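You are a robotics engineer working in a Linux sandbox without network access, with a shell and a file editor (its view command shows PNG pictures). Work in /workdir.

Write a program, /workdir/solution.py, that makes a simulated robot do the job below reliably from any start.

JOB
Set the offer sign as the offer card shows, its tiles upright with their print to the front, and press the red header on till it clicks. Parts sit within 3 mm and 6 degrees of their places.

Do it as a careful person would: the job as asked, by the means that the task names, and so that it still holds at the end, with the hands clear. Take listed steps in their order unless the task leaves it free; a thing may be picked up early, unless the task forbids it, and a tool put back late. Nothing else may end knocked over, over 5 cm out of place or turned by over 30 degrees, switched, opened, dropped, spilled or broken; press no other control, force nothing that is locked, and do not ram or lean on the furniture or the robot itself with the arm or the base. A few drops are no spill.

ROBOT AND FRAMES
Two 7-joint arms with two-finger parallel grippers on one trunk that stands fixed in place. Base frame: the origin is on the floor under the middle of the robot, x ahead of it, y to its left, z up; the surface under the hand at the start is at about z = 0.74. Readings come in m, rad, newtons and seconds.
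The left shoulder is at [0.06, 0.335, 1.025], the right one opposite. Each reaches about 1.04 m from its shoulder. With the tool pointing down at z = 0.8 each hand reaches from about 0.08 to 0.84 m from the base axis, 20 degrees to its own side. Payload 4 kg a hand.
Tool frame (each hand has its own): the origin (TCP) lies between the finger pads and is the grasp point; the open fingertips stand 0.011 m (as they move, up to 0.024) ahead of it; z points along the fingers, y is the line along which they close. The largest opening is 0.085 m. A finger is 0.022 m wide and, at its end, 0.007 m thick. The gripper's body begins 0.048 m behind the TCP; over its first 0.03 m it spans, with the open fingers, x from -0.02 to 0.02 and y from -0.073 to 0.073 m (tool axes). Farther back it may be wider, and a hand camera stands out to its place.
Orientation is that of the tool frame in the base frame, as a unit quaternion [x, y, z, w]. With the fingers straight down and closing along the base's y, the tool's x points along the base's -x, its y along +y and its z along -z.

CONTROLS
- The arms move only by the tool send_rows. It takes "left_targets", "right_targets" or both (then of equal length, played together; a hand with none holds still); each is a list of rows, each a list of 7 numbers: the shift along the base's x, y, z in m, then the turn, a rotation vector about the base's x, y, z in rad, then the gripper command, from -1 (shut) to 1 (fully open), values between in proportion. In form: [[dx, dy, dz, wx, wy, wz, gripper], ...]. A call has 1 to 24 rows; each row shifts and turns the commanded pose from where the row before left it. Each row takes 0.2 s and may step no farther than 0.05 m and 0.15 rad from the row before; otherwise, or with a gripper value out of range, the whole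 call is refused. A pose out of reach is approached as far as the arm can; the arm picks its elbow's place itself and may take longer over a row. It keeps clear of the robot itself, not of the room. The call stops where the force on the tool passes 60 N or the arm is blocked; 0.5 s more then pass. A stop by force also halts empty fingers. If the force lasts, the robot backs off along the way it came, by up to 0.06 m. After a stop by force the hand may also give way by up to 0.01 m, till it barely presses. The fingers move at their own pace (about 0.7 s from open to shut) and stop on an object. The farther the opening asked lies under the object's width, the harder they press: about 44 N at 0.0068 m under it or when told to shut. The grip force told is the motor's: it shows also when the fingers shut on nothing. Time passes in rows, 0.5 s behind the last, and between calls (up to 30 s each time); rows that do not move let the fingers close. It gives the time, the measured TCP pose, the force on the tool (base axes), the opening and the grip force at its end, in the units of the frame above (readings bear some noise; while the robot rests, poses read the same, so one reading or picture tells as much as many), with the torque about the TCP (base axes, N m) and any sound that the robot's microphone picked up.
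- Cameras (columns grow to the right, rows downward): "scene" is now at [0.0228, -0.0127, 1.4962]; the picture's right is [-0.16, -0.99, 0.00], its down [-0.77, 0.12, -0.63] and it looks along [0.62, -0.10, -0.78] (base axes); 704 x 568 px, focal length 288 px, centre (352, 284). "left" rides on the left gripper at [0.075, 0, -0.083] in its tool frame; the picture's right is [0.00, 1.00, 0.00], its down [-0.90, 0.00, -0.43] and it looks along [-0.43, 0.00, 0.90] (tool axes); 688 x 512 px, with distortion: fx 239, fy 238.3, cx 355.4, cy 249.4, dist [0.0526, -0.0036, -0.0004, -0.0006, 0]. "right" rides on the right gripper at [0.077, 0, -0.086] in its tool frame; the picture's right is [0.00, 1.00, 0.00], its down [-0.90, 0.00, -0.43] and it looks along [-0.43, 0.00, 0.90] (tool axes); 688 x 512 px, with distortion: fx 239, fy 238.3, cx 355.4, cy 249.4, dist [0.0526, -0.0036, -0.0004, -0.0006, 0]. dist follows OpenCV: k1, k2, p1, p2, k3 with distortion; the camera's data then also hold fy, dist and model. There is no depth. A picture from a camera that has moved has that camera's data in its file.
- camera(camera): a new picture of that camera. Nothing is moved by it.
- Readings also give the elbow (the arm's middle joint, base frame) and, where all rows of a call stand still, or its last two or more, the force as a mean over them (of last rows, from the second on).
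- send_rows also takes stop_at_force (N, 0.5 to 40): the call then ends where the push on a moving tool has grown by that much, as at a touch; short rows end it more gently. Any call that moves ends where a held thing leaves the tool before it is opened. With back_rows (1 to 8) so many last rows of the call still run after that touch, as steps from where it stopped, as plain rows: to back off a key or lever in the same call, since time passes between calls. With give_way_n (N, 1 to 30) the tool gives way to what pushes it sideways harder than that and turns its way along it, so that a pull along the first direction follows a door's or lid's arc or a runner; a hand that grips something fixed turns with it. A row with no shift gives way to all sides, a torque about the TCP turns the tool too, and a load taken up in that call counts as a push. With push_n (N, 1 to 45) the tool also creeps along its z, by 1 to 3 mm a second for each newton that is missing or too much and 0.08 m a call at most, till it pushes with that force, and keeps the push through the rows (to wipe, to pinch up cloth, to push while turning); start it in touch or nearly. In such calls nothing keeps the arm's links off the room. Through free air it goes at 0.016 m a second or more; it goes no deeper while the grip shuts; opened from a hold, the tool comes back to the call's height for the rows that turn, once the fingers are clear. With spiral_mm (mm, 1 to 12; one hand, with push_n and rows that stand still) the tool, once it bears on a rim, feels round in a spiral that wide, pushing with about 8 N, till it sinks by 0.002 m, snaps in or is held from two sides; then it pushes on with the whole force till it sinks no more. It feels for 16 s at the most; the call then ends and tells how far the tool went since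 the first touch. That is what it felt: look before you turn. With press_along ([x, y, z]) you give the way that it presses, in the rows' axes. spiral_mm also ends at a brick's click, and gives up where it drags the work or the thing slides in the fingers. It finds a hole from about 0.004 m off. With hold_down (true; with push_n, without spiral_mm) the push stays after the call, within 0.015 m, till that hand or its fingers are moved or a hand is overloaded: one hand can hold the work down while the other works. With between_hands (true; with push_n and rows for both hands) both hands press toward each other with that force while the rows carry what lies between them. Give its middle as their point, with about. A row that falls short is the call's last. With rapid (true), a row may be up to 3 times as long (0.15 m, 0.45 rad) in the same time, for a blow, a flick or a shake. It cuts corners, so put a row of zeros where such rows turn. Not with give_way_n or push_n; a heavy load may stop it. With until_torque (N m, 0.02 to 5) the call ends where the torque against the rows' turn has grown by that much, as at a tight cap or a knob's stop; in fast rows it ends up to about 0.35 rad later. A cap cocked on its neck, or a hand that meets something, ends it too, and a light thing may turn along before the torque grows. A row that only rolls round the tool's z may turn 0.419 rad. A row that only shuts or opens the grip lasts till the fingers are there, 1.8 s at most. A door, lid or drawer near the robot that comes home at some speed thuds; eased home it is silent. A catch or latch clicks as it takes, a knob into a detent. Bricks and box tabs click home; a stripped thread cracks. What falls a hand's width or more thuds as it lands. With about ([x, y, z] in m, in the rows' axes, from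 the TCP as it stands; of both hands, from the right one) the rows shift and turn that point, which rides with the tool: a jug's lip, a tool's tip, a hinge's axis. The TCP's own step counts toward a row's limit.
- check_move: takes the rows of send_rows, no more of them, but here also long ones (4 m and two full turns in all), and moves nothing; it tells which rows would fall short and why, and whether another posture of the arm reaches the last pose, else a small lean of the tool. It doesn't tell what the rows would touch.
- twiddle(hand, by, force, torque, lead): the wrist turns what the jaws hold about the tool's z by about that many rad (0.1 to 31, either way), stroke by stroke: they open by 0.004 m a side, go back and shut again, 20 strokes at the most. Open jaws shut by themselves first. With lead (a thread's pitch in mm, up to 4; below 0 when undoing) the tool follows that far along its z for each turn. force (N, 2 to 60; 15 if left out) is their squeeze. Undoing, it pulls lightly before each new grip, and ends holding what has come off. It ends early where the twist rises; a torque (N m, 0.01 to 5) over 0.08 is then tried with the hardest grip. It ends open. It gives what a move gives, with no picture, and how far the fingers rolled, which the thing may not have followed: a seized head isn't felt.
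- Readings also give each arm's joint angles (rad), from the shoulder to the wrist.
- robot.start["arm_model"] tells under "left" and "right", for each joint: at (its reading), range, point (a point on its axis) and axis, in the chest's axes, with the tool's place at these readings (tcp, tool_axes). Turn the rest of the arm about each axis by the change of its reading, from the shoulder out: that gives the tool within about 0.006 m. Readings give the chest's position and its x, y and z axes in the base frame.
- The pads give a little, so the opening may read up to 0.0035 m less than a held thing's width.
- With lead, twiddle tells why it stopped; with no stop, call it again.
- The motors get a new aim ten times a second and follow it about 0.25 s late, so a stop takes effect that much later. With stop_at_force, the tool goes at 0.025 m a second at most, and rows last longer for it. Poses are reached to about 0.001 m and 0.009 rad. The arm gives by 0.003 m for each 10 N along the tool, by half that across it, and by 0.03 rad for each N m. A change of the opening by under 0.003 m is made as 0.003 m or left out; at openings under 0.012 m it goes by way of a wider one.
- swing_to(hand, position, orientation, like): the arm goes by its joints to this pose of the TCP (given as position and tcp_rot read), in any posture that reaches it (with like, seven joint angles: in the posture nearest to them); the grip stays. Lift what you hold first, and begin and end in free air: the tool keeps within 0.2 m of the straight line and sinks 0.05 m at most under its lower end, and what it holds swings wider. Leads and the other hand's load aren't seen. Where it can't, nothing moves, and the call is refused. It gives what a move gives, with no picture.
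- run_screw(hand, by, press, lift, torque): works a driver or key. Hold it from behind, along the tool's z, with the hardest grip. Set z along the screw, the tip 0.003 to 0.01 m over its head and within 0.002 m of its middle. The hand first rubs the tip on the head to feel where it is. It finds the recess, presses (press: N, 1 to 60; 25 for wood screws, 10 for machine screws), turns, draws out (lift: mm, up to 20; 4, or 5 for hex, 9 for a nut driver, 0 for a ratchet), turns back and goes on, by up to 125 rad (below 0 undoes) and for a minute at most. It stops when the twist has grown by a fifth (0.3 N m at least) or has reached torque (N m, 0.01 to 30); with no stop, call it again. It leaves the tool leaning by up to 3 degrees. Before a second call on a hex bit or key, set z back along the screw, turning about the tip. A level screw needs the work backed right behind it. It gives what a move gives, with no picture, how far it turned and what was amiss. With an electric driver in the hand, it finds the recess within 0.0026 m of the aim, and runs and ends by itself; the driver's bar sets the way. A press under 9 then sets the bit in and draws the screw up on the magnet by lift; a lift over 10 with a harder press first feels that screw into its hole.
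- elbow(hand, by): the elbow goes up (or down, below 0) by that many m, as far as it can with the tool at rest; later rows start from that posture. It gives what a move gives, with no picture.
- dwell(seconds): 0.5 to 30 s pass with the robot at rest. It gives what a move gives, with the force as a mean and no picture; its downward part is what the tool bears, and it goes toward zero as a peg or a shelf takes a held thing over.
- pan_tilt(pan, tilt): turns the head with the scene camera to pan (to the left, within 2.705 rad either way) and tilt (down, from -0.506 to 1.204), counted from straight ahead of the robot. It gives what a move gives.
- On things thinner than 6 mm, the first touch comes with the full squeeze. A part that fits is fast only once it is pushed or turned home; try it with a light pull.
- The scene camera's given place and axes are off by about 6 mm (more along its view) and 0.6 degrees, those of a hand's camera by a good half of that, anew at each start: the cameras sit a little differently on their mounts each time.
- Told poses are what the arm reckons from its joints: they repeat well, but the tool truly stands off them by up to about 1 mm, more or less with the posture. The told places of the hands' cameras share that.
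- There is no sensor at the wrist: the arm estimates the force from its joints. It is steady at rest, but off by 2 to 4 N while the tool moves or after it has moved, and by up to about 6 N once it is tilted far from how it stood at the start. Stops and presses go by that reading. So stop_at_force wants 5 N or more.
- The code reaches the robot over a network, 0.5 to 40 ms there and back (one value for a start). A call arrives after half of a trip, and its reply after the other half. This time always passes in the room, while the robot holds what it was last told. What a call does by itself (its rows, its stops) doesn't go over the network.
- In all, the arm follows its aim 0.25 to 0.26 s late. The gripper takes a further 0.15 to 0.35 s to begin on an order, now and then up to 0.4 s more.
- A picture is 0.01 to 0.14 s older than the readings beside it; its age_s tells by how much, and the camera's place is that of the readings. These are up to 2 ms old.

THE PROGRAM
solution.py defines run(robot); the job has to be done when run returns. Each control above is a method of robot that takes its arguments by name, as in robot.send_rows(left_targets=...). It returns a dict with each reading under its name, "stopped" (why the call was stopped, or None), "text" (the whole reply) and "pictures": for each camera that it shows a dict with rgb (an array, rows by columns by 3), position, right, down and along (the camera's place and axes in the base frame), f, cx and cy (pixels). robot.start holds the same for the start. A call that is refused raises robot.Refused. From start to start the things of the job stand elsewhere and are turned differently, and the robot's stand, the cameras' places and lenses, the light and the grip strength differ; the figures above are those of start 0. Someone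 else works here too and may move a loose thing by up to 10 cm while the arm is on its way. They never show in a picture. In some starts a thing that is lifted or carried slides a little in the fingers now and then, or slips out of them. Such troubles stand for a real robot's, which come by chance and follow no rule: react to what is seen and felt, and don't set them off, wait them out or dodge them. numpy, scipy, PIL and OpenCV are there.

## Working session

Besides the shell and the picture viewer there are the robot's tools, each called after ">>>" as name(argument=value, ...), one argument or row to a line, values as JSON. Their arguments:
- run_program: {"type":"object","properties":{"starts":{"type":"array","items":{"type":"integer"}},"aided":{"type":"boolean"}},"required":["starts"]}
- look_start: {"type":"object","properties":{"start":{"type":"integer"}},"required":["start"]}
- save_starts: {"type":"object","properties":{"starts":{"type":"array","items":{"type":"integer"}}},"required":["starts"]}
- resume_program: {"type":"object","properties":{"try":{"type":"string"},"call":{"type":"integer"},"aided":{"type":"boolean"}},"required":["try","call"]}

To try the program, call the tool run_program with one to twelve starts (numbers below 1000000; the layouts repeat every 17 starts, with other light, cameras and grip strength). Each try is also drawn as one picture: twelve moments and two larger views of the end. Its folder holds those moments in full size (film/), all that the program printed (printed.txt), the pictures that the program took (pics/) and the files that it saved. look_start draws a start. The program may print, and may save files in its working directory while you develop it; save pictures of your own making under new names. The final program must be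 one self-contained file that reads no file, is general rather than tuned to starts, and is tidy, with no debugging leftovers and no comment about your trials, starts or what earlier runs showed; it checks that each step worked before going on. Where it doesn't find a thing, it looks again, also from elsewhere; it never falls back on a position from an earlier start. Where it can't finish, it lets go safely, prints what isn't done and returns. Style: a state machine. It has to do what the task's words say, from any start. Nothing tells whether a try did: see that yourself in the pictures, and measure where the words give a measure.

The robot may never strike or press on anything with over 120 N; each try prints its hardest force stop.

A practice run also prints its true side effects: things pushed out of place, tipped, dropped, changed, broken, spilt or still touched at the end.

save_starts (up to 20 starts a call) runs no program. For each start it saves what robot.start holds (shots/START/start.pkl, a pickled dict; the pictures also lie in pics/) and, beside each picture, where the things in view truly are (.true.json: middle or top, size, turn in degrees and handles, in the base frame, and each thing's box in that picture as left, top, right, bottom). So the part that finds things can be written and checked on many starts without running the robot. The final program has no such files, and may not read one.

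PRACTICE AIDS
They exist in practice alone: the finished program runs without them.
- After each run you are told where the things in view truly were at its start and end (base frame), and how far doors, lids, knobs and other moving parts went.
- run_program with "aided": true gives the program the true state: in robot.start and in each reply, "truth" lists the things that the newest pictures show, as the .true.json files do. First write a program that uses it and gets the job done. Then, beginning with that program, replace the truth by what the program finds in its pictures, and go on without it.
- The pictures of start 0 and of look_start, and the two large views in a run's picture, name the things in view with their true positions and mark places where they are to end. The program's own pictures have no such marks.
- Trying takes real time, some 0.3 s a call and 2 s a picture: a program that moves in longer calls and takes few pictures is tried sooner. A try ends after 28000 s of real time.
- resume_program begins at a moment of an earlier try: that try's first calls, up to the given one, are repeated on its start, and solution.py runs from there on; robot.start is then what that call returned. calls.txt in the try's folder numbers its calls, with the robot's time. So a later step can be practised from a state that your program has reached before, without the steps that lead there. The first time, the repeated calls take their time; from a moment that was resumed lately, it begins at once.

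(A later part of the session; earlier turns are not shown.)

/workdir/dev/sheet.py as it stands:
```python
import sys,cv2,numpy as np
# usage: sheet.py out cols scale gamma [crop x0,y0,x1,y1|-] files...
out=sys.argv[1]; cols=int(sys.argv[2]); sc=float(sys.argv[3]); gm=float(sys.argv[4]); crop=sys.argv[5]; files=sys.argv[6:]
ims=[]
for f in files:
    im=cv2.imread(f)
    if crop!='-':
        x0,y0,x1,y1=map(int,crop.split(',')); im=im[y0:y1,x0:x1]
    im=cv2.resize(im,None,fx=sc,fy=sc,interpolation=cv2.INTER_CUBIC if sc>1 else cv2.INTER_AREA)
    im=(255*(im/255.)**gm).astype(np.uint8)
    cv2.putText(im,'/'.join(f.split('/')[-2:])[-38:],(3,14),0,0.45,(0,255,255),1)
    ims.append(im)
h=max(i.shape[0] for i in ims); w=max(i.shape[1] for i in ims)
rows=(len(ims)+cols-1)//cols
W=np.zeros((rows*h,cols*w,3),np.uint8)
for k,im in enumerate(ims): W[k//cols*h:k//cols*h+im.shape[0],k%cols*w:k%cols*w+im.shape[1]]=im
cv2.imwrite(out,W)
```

```bash
cd /workdir && awk '/STATE pick_header/,0' runs/011_start6/log.txt | head -34 | cut -c1-240; ls runs/011_start6/film; python3 dev/sheet.py pics/b.png 2 1.1 0.8 - runs/011_start6/v*pick_header*.png runs/011_start6/v*set_header*.png runs/011_start6/film/11*
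```

```text
STATE pick_header after call 250 t 441.9 open 0
  #251 swing_to {} t 448.1 ('l', [0.5376, 0.0269, 1.0497], 'F', [-0.2, -0.6, -0.3], 'gap', 0.0557, 'elb', [0.22, 0.26, 1.41], [-0.3, 1.1, 0.8])  
  #252 send_rows {'left_targets': 7} t 450.0 ('l', [0.5383, 0.0265, 0.8324], 'F', [-1.1, -1.0, 0.1], 'gap', 0.0557, 'elb', [0.31, 0.24, 1.35], [-0.3, 0.5, 1.0])  
  #253 look v253_pick_header_l
    fit HEADER red 0.93 [ 0.2  0.2  0.9 -2.8  0.2 -1.7] at [0.5382 0.0262 0.7595]
  #254 send_rows {'left_targets': 7, 'stop_at_force': 10} t 453.0 ('l', [0.5375, 0.0268, 0.7728], 'F', [0.2, -0.6, 0.5], 'gap', 0.0557, 'elb', [0.35, 0.24, 1.32], [-0.3, 0.4, 1.0])  
  #255 look v255_pick_header_l
    fit HEADER red 0.99 [-0.2 -0.5 -0.8  0.4  0.4 -2. ] at [0.5381 0.0257 0.7587]
  #256 send_rows {'left_targets': 1} t 455.0 ('l', [0.5377, 0.0267, 0.7732], 'F', [0.5, -1.3, -0.6], 'gap', 0.026, 'elb', [0.35, 0.24, 1.32], [-0.3, 0.4, 1.0])  
  #257 send_rows {'left_targets': 3} t 456.1 ('l', [0.5372, 0.0271, 0.7932], 'F', [0.6, 0.5, -0.1], 'gap', 0.026, 'elb', [0.33, 0.23, 1.33], [-0.3, 0.4, 1.0])  
STATE set_header after call 257 t 456.1 open 0
  #258 send_rows {'left_targets': 10} t 458.7 ('l', [0.625, 0.0415, 0.9638], 'F', [1.3, -0.3, -0.5], 'gap', 0.026, 'elb', [0.34, 0.26, 1.33], [-0.3, 1.2, 1.3])  
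  #259 look v259_set_header_l
    fit HEADER red 1.0 [ 0.1 -0.1 -0.6 -4.2 -0.4  4.4] at [0.625  0.0403 0.9487]
    fit FRAME dark 0.35 [ 3.1 -3.3 -1.9  7.1 -8.1 11.9] at [0.6725 0.037  0.7381]
  #260 send_rows {'left_targets': 6} t 460.2 ('l', [0.6586, 0.0421, 0.9599], 'F', [0.1, 0.3, 0.4], 'gap', 0.0, 'elb', [0.37, 0.26, 1.3], [-0.2, 1.3, 1.3]) stopped in row 5 (left hand): the held thing left the tool; the commanded pose is now
  #261 send_rows {'left_targets': 9, 'stop_at_force': 10} t 462.5 ('l', [0.6691, 0.0414, 0.943], 'F', [-1.1, 2.1, 6.9], 'gap', 0.0, 'elb', [0.38, 0.26, 1.29], [-0.2, 1.3, 1.3])  
  #262 send_rows {'left_targets': 1} t 464.3 ('l', [0.6694, 0.0418, 0.9431], 'F', [0.7, 0.3, -0.4], 'gap', 0.0547, 'elb', [0.38, 0.26, 1.29], [-0.2, 1.3, 1.3])  
  #263 send_rows {'left_targets': 2} t 465.2 ('l', [0.6692, 0.041, 0.9864], 'F', [0.2, -1.1, -0.3], 'gap', 0.0547, 'elb', [0.37, 0.26, 1.3], [-0.2, 1.4, 1.3])  
STATE press_header after call 263 t 465.2 open 0
  #264 send_rows {'left_targets': 5} t 466.9 ('l', [0.5596, 0.0414, 1.0505], 'F', [0.1, -1.3, -0.9], 'gap', 0.0, 'elb', [0.28, 0.28, 1.38], [-0.2, 1.3, 1.2])  
  #265 swing_to {} t 473.7 ('l', [0.5601, 0.0403, 1.0499], 'F', [0.5, 0.5, 0.4], 'gap', 0.0, 'elb', [0.15, 0.21, 1.42], [0.3, 0.8, -0.8])  
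  #266 send_rows {'left_targets': 6} t 475.4 ('l', [0.6659, 0.0398, 0.9907], 'F', [-0.7, 0.5, -0.3], 'gap', 0.0, 'elb', [0.24, 0.17, 1.37], [0.2, 0.7, -0.7])  
  #267 send_rows {'left_targets': 7, 'stop_at_force': 8} t 477.4 ('l', [0.6652, 0.0403, 0.9652], 'F', [1.1, -0.1, 0.4], 'gap', 0.0, 'elb', [0.24, 0.17, 1.36], [0.2, 0.6, -0.7])  
  #268 send_rows {'left_targets': 1} t 478.1 ('l', [0.6657, 0.0401, 0.9623], 'F', [0.7, 0.8, -0.1], 'gap', 0.0, 'elb', [0.25, 0.16, 1.36], [0.2, 0.6, -0.7])  
  #269 send_rows {'left_targets': 1} t 478.9 ('l', [0.6657, 0.0401, 0.9591], 'F', [0.4, 0.2, -0.8], 'gap', 0.0, 'elb', [0.25, 0.16, 1.36], [0.2, 0.6, -0.7])  
  #270 send_rows {'left_targets': 1} t 479.6 ('l', [0.6658, 0.04, 0.9569], 'F', [0.7, 0.4, 0.5], 'gap', 0.0, 'elb', [0.25, 0.16, 1.36], [0.2, 0.6, -0.7])  
  #271 send_rows {'left_targets': 1} t 480.4 ('l', [0.6658, 0.0399, 0.9535], 'F', [0.9, -0.2, 0.0], 'gap', 0.0, 'elb', [0.25, 0.16, 1.36], [0.2, 0.6, -0.7])  
  #272 send_rows {'left_targets': 1} t 481.1 ('l', [0.6657, 0.0398, 0.9504], 'F', [1.3, -0.9, -0.1], 'gap', 0.0, 'elb', [0.25, 0.16, 1.36], [0.2, 0.6, -0.7])  
  #273 send_rows {'left_targets': 1} t 481.9 ('l', [0.6658, 0.0401, 0.9483], 'F', [0.7, 0.7, -0.5], 'gap', 0.0, 'elb', [0.25, 0.16, 1.36], [0.2, 0.6, -0.7])  
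  #274 send_rows {'left_targets': 1} t 482.6 ('l', [0.6658, 0.04, 0.9446], 'F', [1.1, -0.7, -1.2], 'gap', 0.0, 'elb', [0.25, 0.16, 1.36], [0.2, 0.6, -0.7])  
  #275 send_rows {'left_targets': 1} t 483.3 ('l', [0.6659, 0.0397, 0.9431], 'F', [1.6, 0.2, 1.4], 'gap', 0.0, 'elb', [0.25, 0.16, 1.36], [0.2, 0.6, -0.7])  
  #276 send_rows {'left_targets': 1} t 484.1 ('l', [0.6659, 0.0397, 0.9431], 'F', [0.6, 0.7, 4.7], 'gap', 0.0, 'elb', [0.25, 0.16, 1.36], [0.2, 0.6, -0.7])  
  #277 send_rows {'left_targets': 1} t 484.9 ('l', [0.6658, 0.0397, 0.9431], 'F', [-0.6, 1.4, 8.2], 'gap', 0.0, 'elb', [0.25, 0.16, 1.36], [0.2, 0.6, -0.7])  
00_0s.png
01_23s.png
02_59s.png
03_95s.png
04_123s.png
05_158s.png
06_213s.png
07_266s.png
08_335s.png
09_415s.png
10_509s.png
11_607s.png
```

```bash
cd /workdir && cat src/p4.py | sed -n 1,400p
```

```text
# ---------------------------------------------------------------- the job

SIDES = {"left": 1, "right": -1}
PLACES = list(itertools.product(range(ROWS), range(COLUMNS)))
TILE_OPENING, TILE_LOOSE, HEADER_OPENING = 0.062, 0.056, 0.055
TILE_TILTS = 22, 26, 30, 33, 46, 52
NUDGES = [(0, 0), (1, 0), (-1, 0), (0, 1), (0, -1), (1, 1), (-1, -1), (1, -1), (-1, 1)]


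class Unfinished(Exception):
    """The job can't go on."""


def tile_grip(tilt):
    """The tool in a tile's axes, holding its side edges near the top."""
    return shift(z=0.017) @ leaning(tilt) @ shift(z=-0.01)


def header_grip(side, tilt, along):
    """The tool in the header's axes, holding its faces and leaning over one end."""
    return shift(0, side * along, 0.011) @ turn("z", -side * math.pi / 2) @ leaning(tilt) @ shift(z=-0.003)


class Job:
    """The state machine: each state is a method that does one step, checks it and gives the next state."""

    def __init__(self, robot):
        self.robot = robot
        self.arms = {hand: Arm(robot, hand) for hand in HANDS}
        self.arm = None
        self.frame, self.stands, self.header = None, {}, None
        self.card, self.sources = None, {}
        self.open_places = list(PLACES)
        self.held = None
        self.visits = collections.Counter()

    # ------------------------------------------------------------ getting about and looking

    def park(self, arm):
        middle = 0 if self.frame is None else self.frame[1, 3]
        pose = shift(0.45, middle + 0.34 * SIDES[arm.hand], 1.08) @ leaning(25)
        if apart(arm.aim, pose)[0] > 0.01:
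            arm.travel(pose)

    def use(self, hand):
        """Gives an arm to work with, once the other one is out of its way."""
        for other in self.arms.values():
            if other.hand != hand:
                self.park(other)
        self.arm = self.arms[hand]
        return self.arm

    def nearest_hand(self, pose):
        return "left" if pose[1, 3] > 0 else "right"

    def scene(self):
        for arm in self.arms.values():
            self.park(arm)
        picture = self.robot.camera(camera="scene")["pictures"]["scene"]
        return View(picture, View.told(picture))

    def lookouts(self, hand, middle):
        """Pictures of the table round a point, from one place after another."""
        arm = self.use(hand)
        for back, inward, height in ((0.13, 0, 1.05), (0.2, 0.08, 1.1), (0.07, -0.05, 1.13)):
            x, y = np.clip(middle[0, 3] - back, 0.33, 0.65), middle[1, 3] - inward * SIDES[hand]
            arm.travel(shift(x, y, height) @ leaning(25))
            yield arm.look()

    def search(self, hand, shape, material, middle, spread):
        """The exact pose of a thing that is on the table within a spread of a middle, or None."""
        for view in self.lookouts(hand, middle):
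            for guess in sweep(view, shape, material, middle, spread):
                pose = measure(view, shape, material, guess)
                if pose is not None:
                    return on_table(*pose[:2, 3], heading(pose))
        return None

    def seen_frame(self, view):
        """The frame as one picture shows it, so that what is held can be lined up with it there; or None."""
        pose, share = fit([view], FRAME, "dark", self.frame, (0.005, 0.005, 0.0015, 0.005, 0.005, 0.01), reaches=(6, 4, 2.5, 1.5))
        return pose if share > 0.45 else None

    def view_front(self, arm):
        arm.move(lifted(arm.aim), self.frame @ shift(-0.18, 0.04 * SIDES[arm.hand], CLEAR_HEIGHT - TABLE) @ leaning(33))
        return arm.look()

    # ------------------------------------------------------------ states: finding and reading

    def calibrate(self):
        for hand, arm in self.arms.items():
            self.park(arm)
            if not arm.calibrate(self.robot.start["pictures"][hand]):
                arm.calibrate(arm.look().picture)
        return self.survey

    def survey(self):
        view, ahead = self.scene(), on_table(0.7, 0)
        frames = sweep(view, FRAME, "dark", ahead, (0.22, 0.33, 0.4))
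        stands = sweep(view, STAND, "wood", ahead, (0.3, 0.6, 0.78), 2)
        middle, spread = (frames[0], (0.045, 0.045, 0.13)) if frames else (ahead, (0.22, 0.33, 0.4))
        self.frame = self.search(self.nearest_hand(middle), FRAME, "dark", middle, spread)
        if self.frame is None:
            self.robot.pan_tilt(pan=0, tilt=0.85)
            return self.survey
        for hand, side in SIDES.items():
            beside = [stand for stand in stands if side * (stand[1, 3] - self.frame[1, 3]) > 0]
            self.stands[hand] = beside[0] if beside else self.frame @ shift(-0.05, 0.3 * side)
        return self.read_offer

    def read_offer(self):
        eyes = [("left", 0.08, 1.07), ("left", 0.13, 1.04), ("left", 0.05, 1.1)]
        for hand, back, height in eyes[self.attempt(self.read_offer) % 3:] + [("right", 0.08, 1.07)]:
            arm, x, y = self.use(hand), self.frame[0, 3], self.frame[1, 3] + 0.3 * SIDES[hand]
            middle = np.array([x + 0.22, y, TABLE + 0.13])
            tool = arm.vantage(np.array([x - back, y, height]), middle + grid([0], (-0.18, 0.18), (-0.13, 0.1)))
            if tool is not None and arm.travel(tool):
                self.card = read_card(arm.look(), middle)
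                if self.card:
                    return self.read_tiles
        return self.read_offer

    def read_tiles(self):
        attempt, prints = self.attempt(self.read_tiles), {}
        for hand in HANDS:
            stand = self.locate_stand(hand)
            eye = (stand @ shift(-0.21, 0, 0.2) @ shift(*0.03 * np.array(NUDGES[attempt])))[:3, 3]
            tool = self.arm.vantage(eye, apply(stand, grid((-0.1, 0.1), (-0.1, 0.1), (0, 0.05))))
            if tool is None or not self.arm.travel(tool):
                return self.read_tiles
            prints.update({(hand, slot): shown for slot, shown in enumerate(read_stand(self.arm.look(), stand))})
        likeness = np.array([[shown.likeness(self.card[place]) for shown in prints.values()] for place in self.open_places])
        places, tiles = linear_sum_assignment(-likeness)
        if likeness[places, tiles].min() < 0.89 - 0.015 * attempt:
            return self.read_offer
        self.sources = {self.open_places[place]: list(prints)[tile] for place, tile in zip(places, tiles)}
        return self.pick_tile

    def locate_stand(self, hand):
        stand = self.search(hand, STAND, "wood", self.stands[hand], (0.135, 0.135, 0.65))
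        if stand is None:
            raise Unfinished(f"the {hand} tile stand isn't to be found")
        self.stands[hand] = stand
        return stand

    # ------------------------------------------------------------ states: the tiles

    def mouth(self, frame, column):
        """The middle of a column's opening at the top of the frame."""
        return levelled(frame @ shift(*place_in_frame(0, column)[:2, 3], FRAME_TOP))

    def pick_tile(self):
        place = self.open_places[0]
        side, slot = self.sources[place]
        tile, above = self.stands[side] @ STAND_SLOTS[slot], raised(self.mouth(self.frame, place[1]), 0.04)
        cost, hand, tilt = min(
            (posture(hand, np.array([raised(tile, 0.2), tile]) @ tile_grip(tilt))[1] + posture(hand, above @ tile_grip(tilt))[1]
             + 3 * (hand != side) + (tilt > 40), hand, tilt) for hand in HANDS for tilt in TILE_TILTS)
        if cost == math.inf:
            raise Unfinished("a tile is out of reach")
        arm, grip = self.use(hand), tile_grip(tilt)
        arm.opening = TILE_OPENING
        arm.travel(raised(tile @ grip, 0.05), tile @ grip)
        view = arm.look()
        stand = measure(view, STAND, "wood", self.stands[side])
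        if stand is None:
            return self.find_stand
        self.stands[side] = on_table(*stand[:2, 3], heading(stand))
        tile = find_standing_tile(view, self.stands[side] @ STAND_SLOTS[slot])
        if tile is None or not arm.move(raised(levelled(tile) @ grip, 0.035), levelled(tile) @ grip, pace=0.01, stop_at_force=10):
            return self.find_stand
        tile = find_standing_tile(arm.look(), levelled(tile))
        if tile is None:
            return self.find_stand
        if abs(arm.grip(0) - TILE_SIZE[1]) > 0.004:
            arm.grip(TILE_OPENING)
            return self.find_stand
        self.held = placed((inv(arm.tool) @ tile)[:3, 3] * (1, 0, 1), inv(grip)[:3, :3])
        arm.move(raised(arm.aim, 0.025), pace=0.008)
        return self.carry_tile

    def find_stand(self):
        self.locate_stand(self.sources[self.open_places[0]][0])
        return self.pick_tile

    def holds(self, width):
        return abs(self.arm["finger_gap"] - width) < 0.004

    def carry_tile(self):
        above = raised(self.mouth(self.frame, self.open_places[0][1]), TILE_SIZE[2] / 2 + 0.016)
        self.arm.carry(above @ inv(self.held))
        return self.insert_tile if self.holds(TILE_SIZE[1]) else self.find_dropped_tile

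    def insert_tile(self):
        arm, column = self.arm, self.open_places[0][1]
        for nudge in NUDGES[:1] + NUDGES:
            for _ in range(3):
                view = arm.look()
                frame, tile = self.seen_frame(view), find_held_tile(view, arm.tool @ self.held)
                if tile is not None:
                    self.held = inv(arm.tool) @ tile
                mouth = self.mouth(self.frame if frame is None else frame, column) @ shift(*0.0013 * np.array(nudge))
                above = raised(mouth, TILE_SIZE[2] / 2 + 0.007) @ inv(self.held)
                distance, angle = apart(arm.tool, above)
                arm.move(above, pace=0.01)
                if distance < 0.004 and angle < 0.06:
                    break
            if not self.holds(TILE_SIZE[1]):
                return self.find_dropped_tile
            arm.move(raised(above, -0.026), pace=0.005, stop_at_force=8)
            if above[2, 3] - arm.tool[2, 3] > 0.019:
                arm.grip(TILE_LOOSE)
                return self.check_tile
            arm.move(raised(above, 0.003), pace=0.01)
        raise Unfinished("a tile doesn't go into the frame")

    def check_tile(self):
        place = self.open_places[0]
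        view = self.view_front(self.arm)
        frame = self.seen_frame(view)
        if not shows_tile(view, (self.frame if frame is None else frame) @ place_in_frame(*place), self.card[place].colour):
            return self.find_dropped_tile
        self.open_places.pop(0)
        return self.pick_tile if self.open_places else self.find_header

    def find_dropped_tile(self):
        raise Unfinished("a tile was dropped")

    # ------------------------------------------------------------ states: the header

    def find_header(self):
        middle = self.frame @ shift(-0.15) if self.header is None else self.header
        bars = find_bars(self.scene(), middle, (0.3, 0.5))
        middle = bars[0] if bars else middle
        for view in self.lookouts(self.nearest_hand(middle), middle):
            for bar in find_bars(view, middle, (0.3, 0.4)):
                self.header = measure_header(view, bar)
                if self.header is not None:
                    return self.pick_header if self.header[2, 2] > 0.9 else self.right_header
        raise Unfinished("the header isn't to be found")

    def right_header(self):
        raise Unfinished("the header lies on its side")

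    def seat(self, frame):
        """The header's pose when it is home on the frame."""
        return levelled(frame @ shift(0.0003, 0, FRAME_TOP + HEADER_SIZE[2] / 2 - HEADER_SKIRT))

    def pick_header(self):
        header, seat = self.header, self.seat(self.frame)
        choices = []
        for hand, tilt, along in itertools.product(HANDS, (20, 30, 40, 50), (0, 0.025)):
            grip = header_grip(SIDES[hand], tilt, along)
            cost = posture(hand, np.array([header, raised(header, 0.22), raised(seat, 0.02)]) @ grip)[1]
            choices.append((cost + tilt / 50 + 10 * along, hand, grip))
        _, hand, grip = min(choices, key=lambda choice: choice[0])
        arm = self.use(hand)
        arm.opening = HEADER_OPENING
        arm.travel(raised(header @ grip, 0.06), header @ grip)
        header = measure(arm.look(), HEADER, "red", header)
        if header is None:
            return self.find_header
        header = levelled(header)
        if not arm.move(raised(header @ grip, 0.035), header @ grip, pace=0.01, stop_at_force=10):
            return self.find_header
        header = measure(arm.look(), HEADER, "red", header)
        if header is None:
            return self.find_header
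        if abs(arm.grip(0) - HEADER_SIZE[0]) > 0.004:
            arm.grip(HEADER_OPENING)
            return self.find_header
        self.held = inv(arm.tool) @ header
        arm.move(raised(arm.aim, 0.02), pace=0.008)
        return self.set_header

    def set_header(self):
        arm = self.arm
        arm.clicked = False
        for nudge in NUDGES[:1] + NUDGES:
            before = self.seat(self.frame) @ shift(-0.045, 0, HEADER_SKIRT + 0.015)
            arm.carry(before @ inv(self.held))
            if not self.holds(HEADER_SIZE[0]):
                return self.find_header
            view = arm.look()
            header, share = fit([view], HEADER, "red", arm.tool @ self.held, (0.001, 0.008, 0.005, 0.08, 0.005, 0.01), reaches=(8, 4, 2.5, 1.5))
            if share > 0.45:
                self.held = inv(arm.tool) @ header
            frame = self.seen_frame(view)
            seated = self.seat(self.frame if frame is None else frame) @ shift(*0.0015 * np.array(nudge)) @ inv(self.held)
            arm.move(shift(-0.045, 0, HEADER_SKIRT + 0.012) @ seated, raised(seated, HEADER_SKIRT + 0.012), raised(seated, HEADER_SKIRT + 0.004), pace=0.015)
            arm.move(raised(seated, -0.004), pace=0.003, stop_at_force=10)
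            if arm.tool[2, 3] - seated[2, 3] < HEADER_SKIRT - 0.004:
                arm.grip(HEADER_OPENING)
                arm.move(raised(arm.aim, 0.05))
                return self.press_header
        raise Unfinished("the header doesn't go onto the frame")

    def press_header(self):
        top = self.seat(self.frame) @ shift(z=HEADER_SIZE[2] / 2)
        arm = self.arm
        touch = top @ shift(0.009, 0, 0.006) @ leaning(33) @ shift(z=-0.024)
        arm.opening = 0
        arm.travel(raised(touch, 0.02))
        arm.move(raised(touch, -0.005), pace=0.004, stop_at_force=8)
        for _ in range(16):
            if arm.clicked or np.linalg.norm(arm["force"]) > 51:
                break
            arm.push(0.003)
        arm.move(raised(touch, 0.03), pace=0.01)
        arm.grip(FULL_GAP)
        return self.check_sign if arm.clicked else self.press_header

    def check_sign(self):
        self.view_front(self.arm)
        return None

    # ------------------------------------------------------------ the machine

    def attempt(self, state):
        """How often the job has been in a state before, since the last tile went in."""
        return self.visits[state.__name__, len(self.open_places)] - 1

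    def step(self, state):
        self.visits[state.__name__, len(self.open_places)] += 1
        if self.attempt(state) > 5:
            raise Unfinished(f"the step '{state.__name__}' keeps failing")
        return state()

    def run(self, state=None):
        state = state or self.calibrate
        try:
            while state:
                state = self.step(state)
            print("The sign is set and the header is on.")
        except (Unfinished, self.robot.Refused) as trouble:
            print(f"Not done: {trouble}; {len(self.open_places)} tiles are missing and the header isn't on.")
        for arm in self.arms.values():
            self.park(arm)


def run(robot):
    Job(robot).run()
```

View /workdir/pics/b.png

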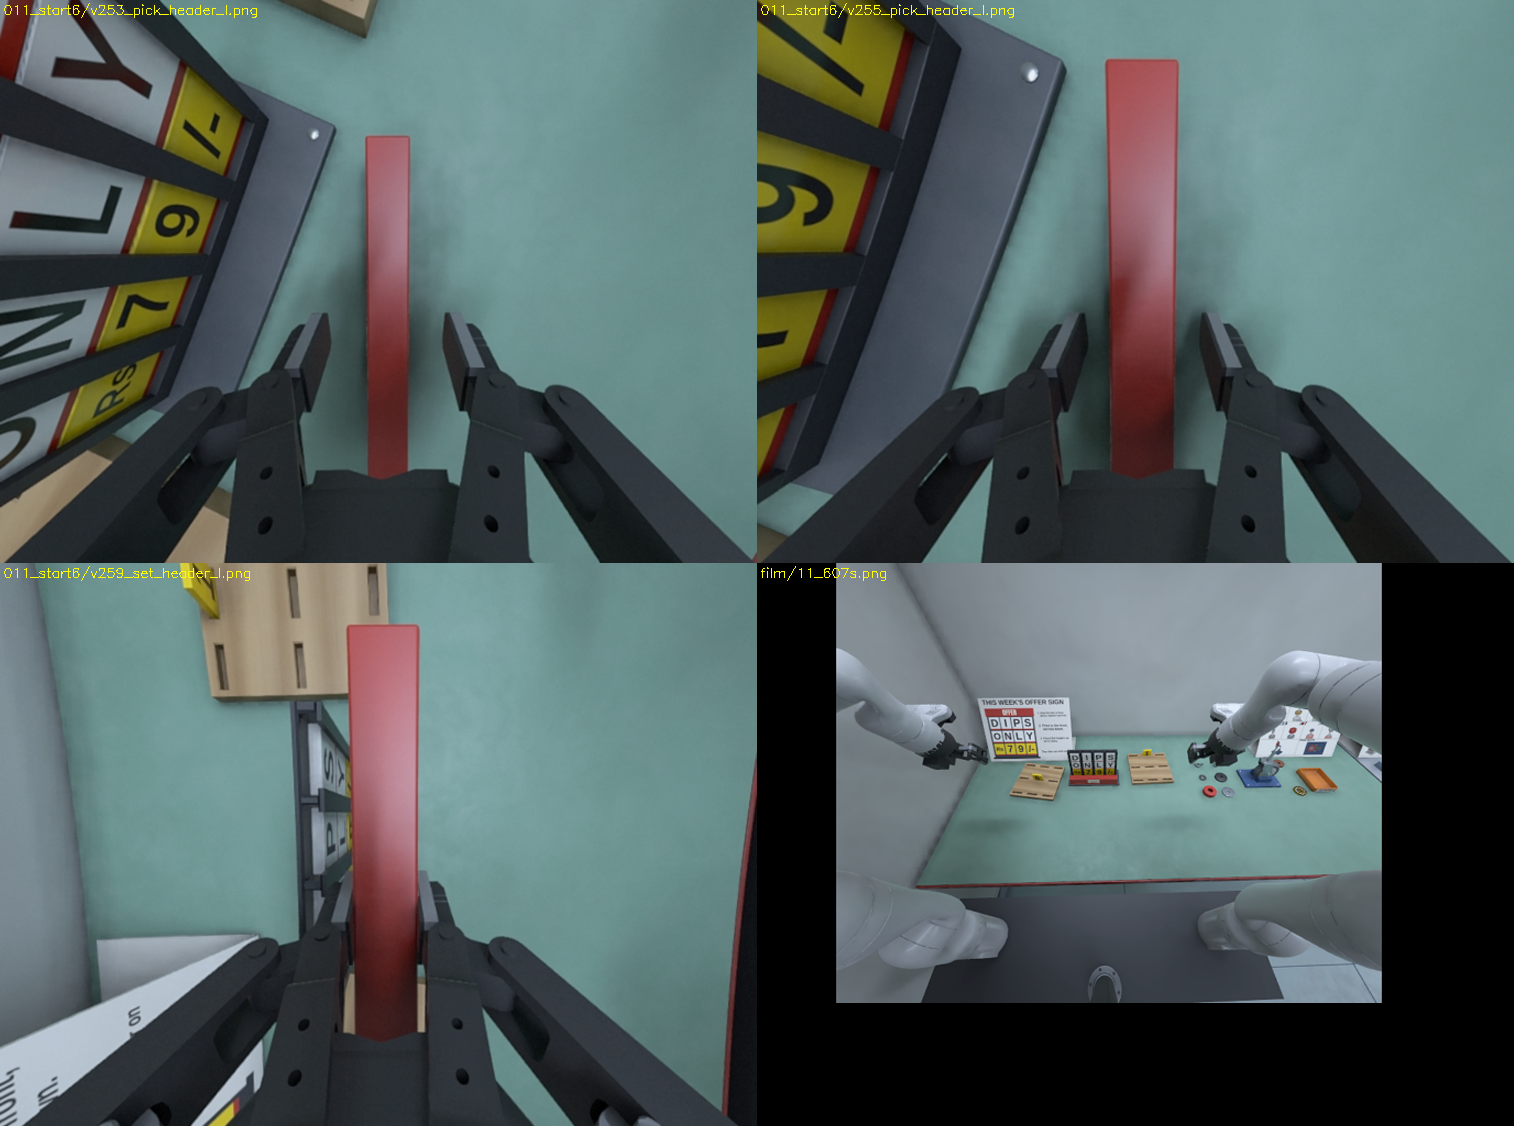

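```bash
cd /workdir && python3 dev/sheet.py pics/a.png 2 1.1 0.8 - runs/011_start5/v*find_header*.png runs/004_start5/x27*.png runs/004_start5/x28*.png runs/004_start5/x29*.png; for r in 2 4 6 7 9; do echo $r; awk '/STATE set_header/,/STATE check_sign/' runs/011_start$r/log.txt | grep "fit\|stop_at\|snap" | head -5| cut -c1-170; done
```

```text
2
    fit HEADER red 1.0 [-0.5  0.1  0.4 -2.8 -0.   4.2] at [ 0.6761 -0.0592  0.9499]
    fit FRAME dark 0.55 [-0.4 -0.1 -0.   0.  -1.4 -2.1] at [ 0.7205 -0.059   0.74  ]
  #266 send_rows {'right_targets': 6, 'stop_at_force': 10} t 497.3 ('r', [0.72, -0.0612, 0.9384], 'F', [1.3, 0.4, 0.8], 'gap', 0.026, 'elb', [0.42, -0.33, 1.24], [-0.5, 1
  #272 send_rows {'right_targets': 7, 'stop_at_force': 8} t 513.0 ('r', [0.7172, -0.059, 0.9717], 'F', [1.8, 0.8, 2.6], 'gap', 0.0, 'elb', [0.28, -0.17, 1.35], [0.1, 0.7,
  #280 send_rows {'right_targets': 1} t 518.9 ('r', [0.7167, -0.0591, 0.9703], 'F', [-8.8, -3.0, 28.0], 'gap', 0.0, 'elb', [0.28, -0.17, 1.35], [0.2, 0.6, -0.6])  snap
4
    fit HEADER red 0.96 [ 0.7 -0.1 -0.1  4.7  0.5 -0. ] at [ 0.6269 -0.0093  0.9485]
    fit FRAME dark 0.54 [-1.9 -1.3 -0.  -1.4  0.7 -0.6] at [ 0.6692 -0.0104  0.74  ]
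  #263 send_rows {'left_targets': 6, 'stop_at_force': 10} t 467.0 ('l', [0.6698, -0.0066, 0.9387], 'F', [-1.5, -0.7, 9.4], 'gap', 0.026, 'elb', [0.37, 0.23, 1.28], [-0.6,
  #269 send_rows {'left_targets': 7, 'stop_at_force': 8} t 482.6 ('l', [0.6677, -0.0093, 0.9708], 'F', [-1.8, -1.2, 2.2], 'gap', 0.0, 'elb', [0.25, 0.14, 1.35], [0.3, 0.7
  #278 send_rows {'left_targets': 1} t 489.0 ('l', [0.667, -0.0088, 0.9693], 'F', [-12.2, 5.1, 32.2], 'gap', 0.0, 'elb', [0.25, 0.14, 1.35], [0.3, 0.7, -0.8])  snap
6
    fit HEADER red 1.0 [ 0.1 -0.1 -0.6 -4.2 -0.4  4.4] at [0.625  0.0403 0.9487]
    fit FRAME dark 0.35 [ 3.1 -3.3 -1.9  7.1 -8.1 11.9] at [0.6725 0.037  0.7381]
  #261 send_rows {'left_targets': 9, 'stop_at_force': 10} t 462.5 ('l', [0.6691, 0.0414, 0.943], 'F', [-1.1, 2.1, 6.9], 'gap', 0.0, 'elb', [0.38, 0.26, 1.29], [-0.2, 1.3,
  #267 send_rows {'left_targets': 7, 'stop_at_force': 8} t 477.4 ('l', [0.6652, 0.0403, 0.9652], 'F', [1.1, -0.1, 0.4], 'gap', 0.0, 'elb', [0.24, 0.17, 1.36], [0.2, 0.6, 
  #288 send_rows {'left_targets': 7, 'stop_at_force': 8} t 498.6 ('l', [0.666, 0.0401, 0.9652], 'F', [0.7, -0.5, -1.1], 'gap', 0.0, 'elb', [0.25, 0.17, 1.36], [0.3, 0.6, 
7
    fit HEADER red 0.91 [ 0.5 -0.4 -0.2 -0.1  0.3  1.7] at [ 0.6762 -0.0097  0.9489]
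    fit FRAME dark 0.6 [ 0.8 -0.9 -0.1  1.1 -2.3 -1.1] at [ 0.7205 -0.0101  0.7399]
  #260 send_rows {'left_targets': 6, 'stop_at_force': 10} t 479.9 ('l', [0.7203, -0.0057, 0.9407], 'F', [-0.8, 0.6, 5.3], 'gap', 0.0259, 'elb', [0.42, 0.27, 1.23], [2.1, 
  #266 send_rows {'left_targets': 7, 'stop_at_force': 8} t 495.0 ('l', [0.7163, -0.0091, 0.9711], 'F', [-1.3, 1.9, 6.5], 'gap', 0.0, 'elb', [0.31, 0.17, 1.33], [0.5, 0.8,
  #270 send_rows {'left_targets': 1} t 497.9 ('l', [0.7159, -0.0087, 0.97], 'F', [-6.6, 4.8, 19.0], 'gap', 0.0, 'elb', [0.3, 0.17, 1.33], [0.5, 0.8, -0.9])  snap
9
    fit HEADER red 0.98 [ -0.5   0.4   0.8 -11.8   0.2   4.5] at [ 0.6761 -0.1083  0.9503]
    fit FRAME dark 0.51 [-0.8 -0.8 -0.1  0.   0.2 -0.4] at [ 0.7201 -0.1088  0.7399]
  #269 send_rows {'right_targets': 6, 'stop_at_force': 10} t 495.3 ('r', [0.7203, -0.1117, 0.9381], 'F', [-0.1, -0.3, 5.9], 'gap', 0.026, 'elb', [0.42, -0.32, 1.25], [-0.
  #275 send_rows {'right_targets': 7, 'stop_at_force': 8} t 511.7 ('r', [0.7168, -0.1076, 0.9715], 'F', [1.5, 0.8, 1.9], 'gap', 0.0, 'elb', [0.27, -0.19, 1.36], [0.1, 0.6
  #283 send_rows {'right_targets': 1} t 517.4 ('r', [0.7165, -0.1082, 0.9703], 'F', [-7.6, -3.5, 27.5], 'gap', 0.0, 'elb', [0.27, -0.19, 1.36], [0.1, 0.6, -0.4])  snap
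```

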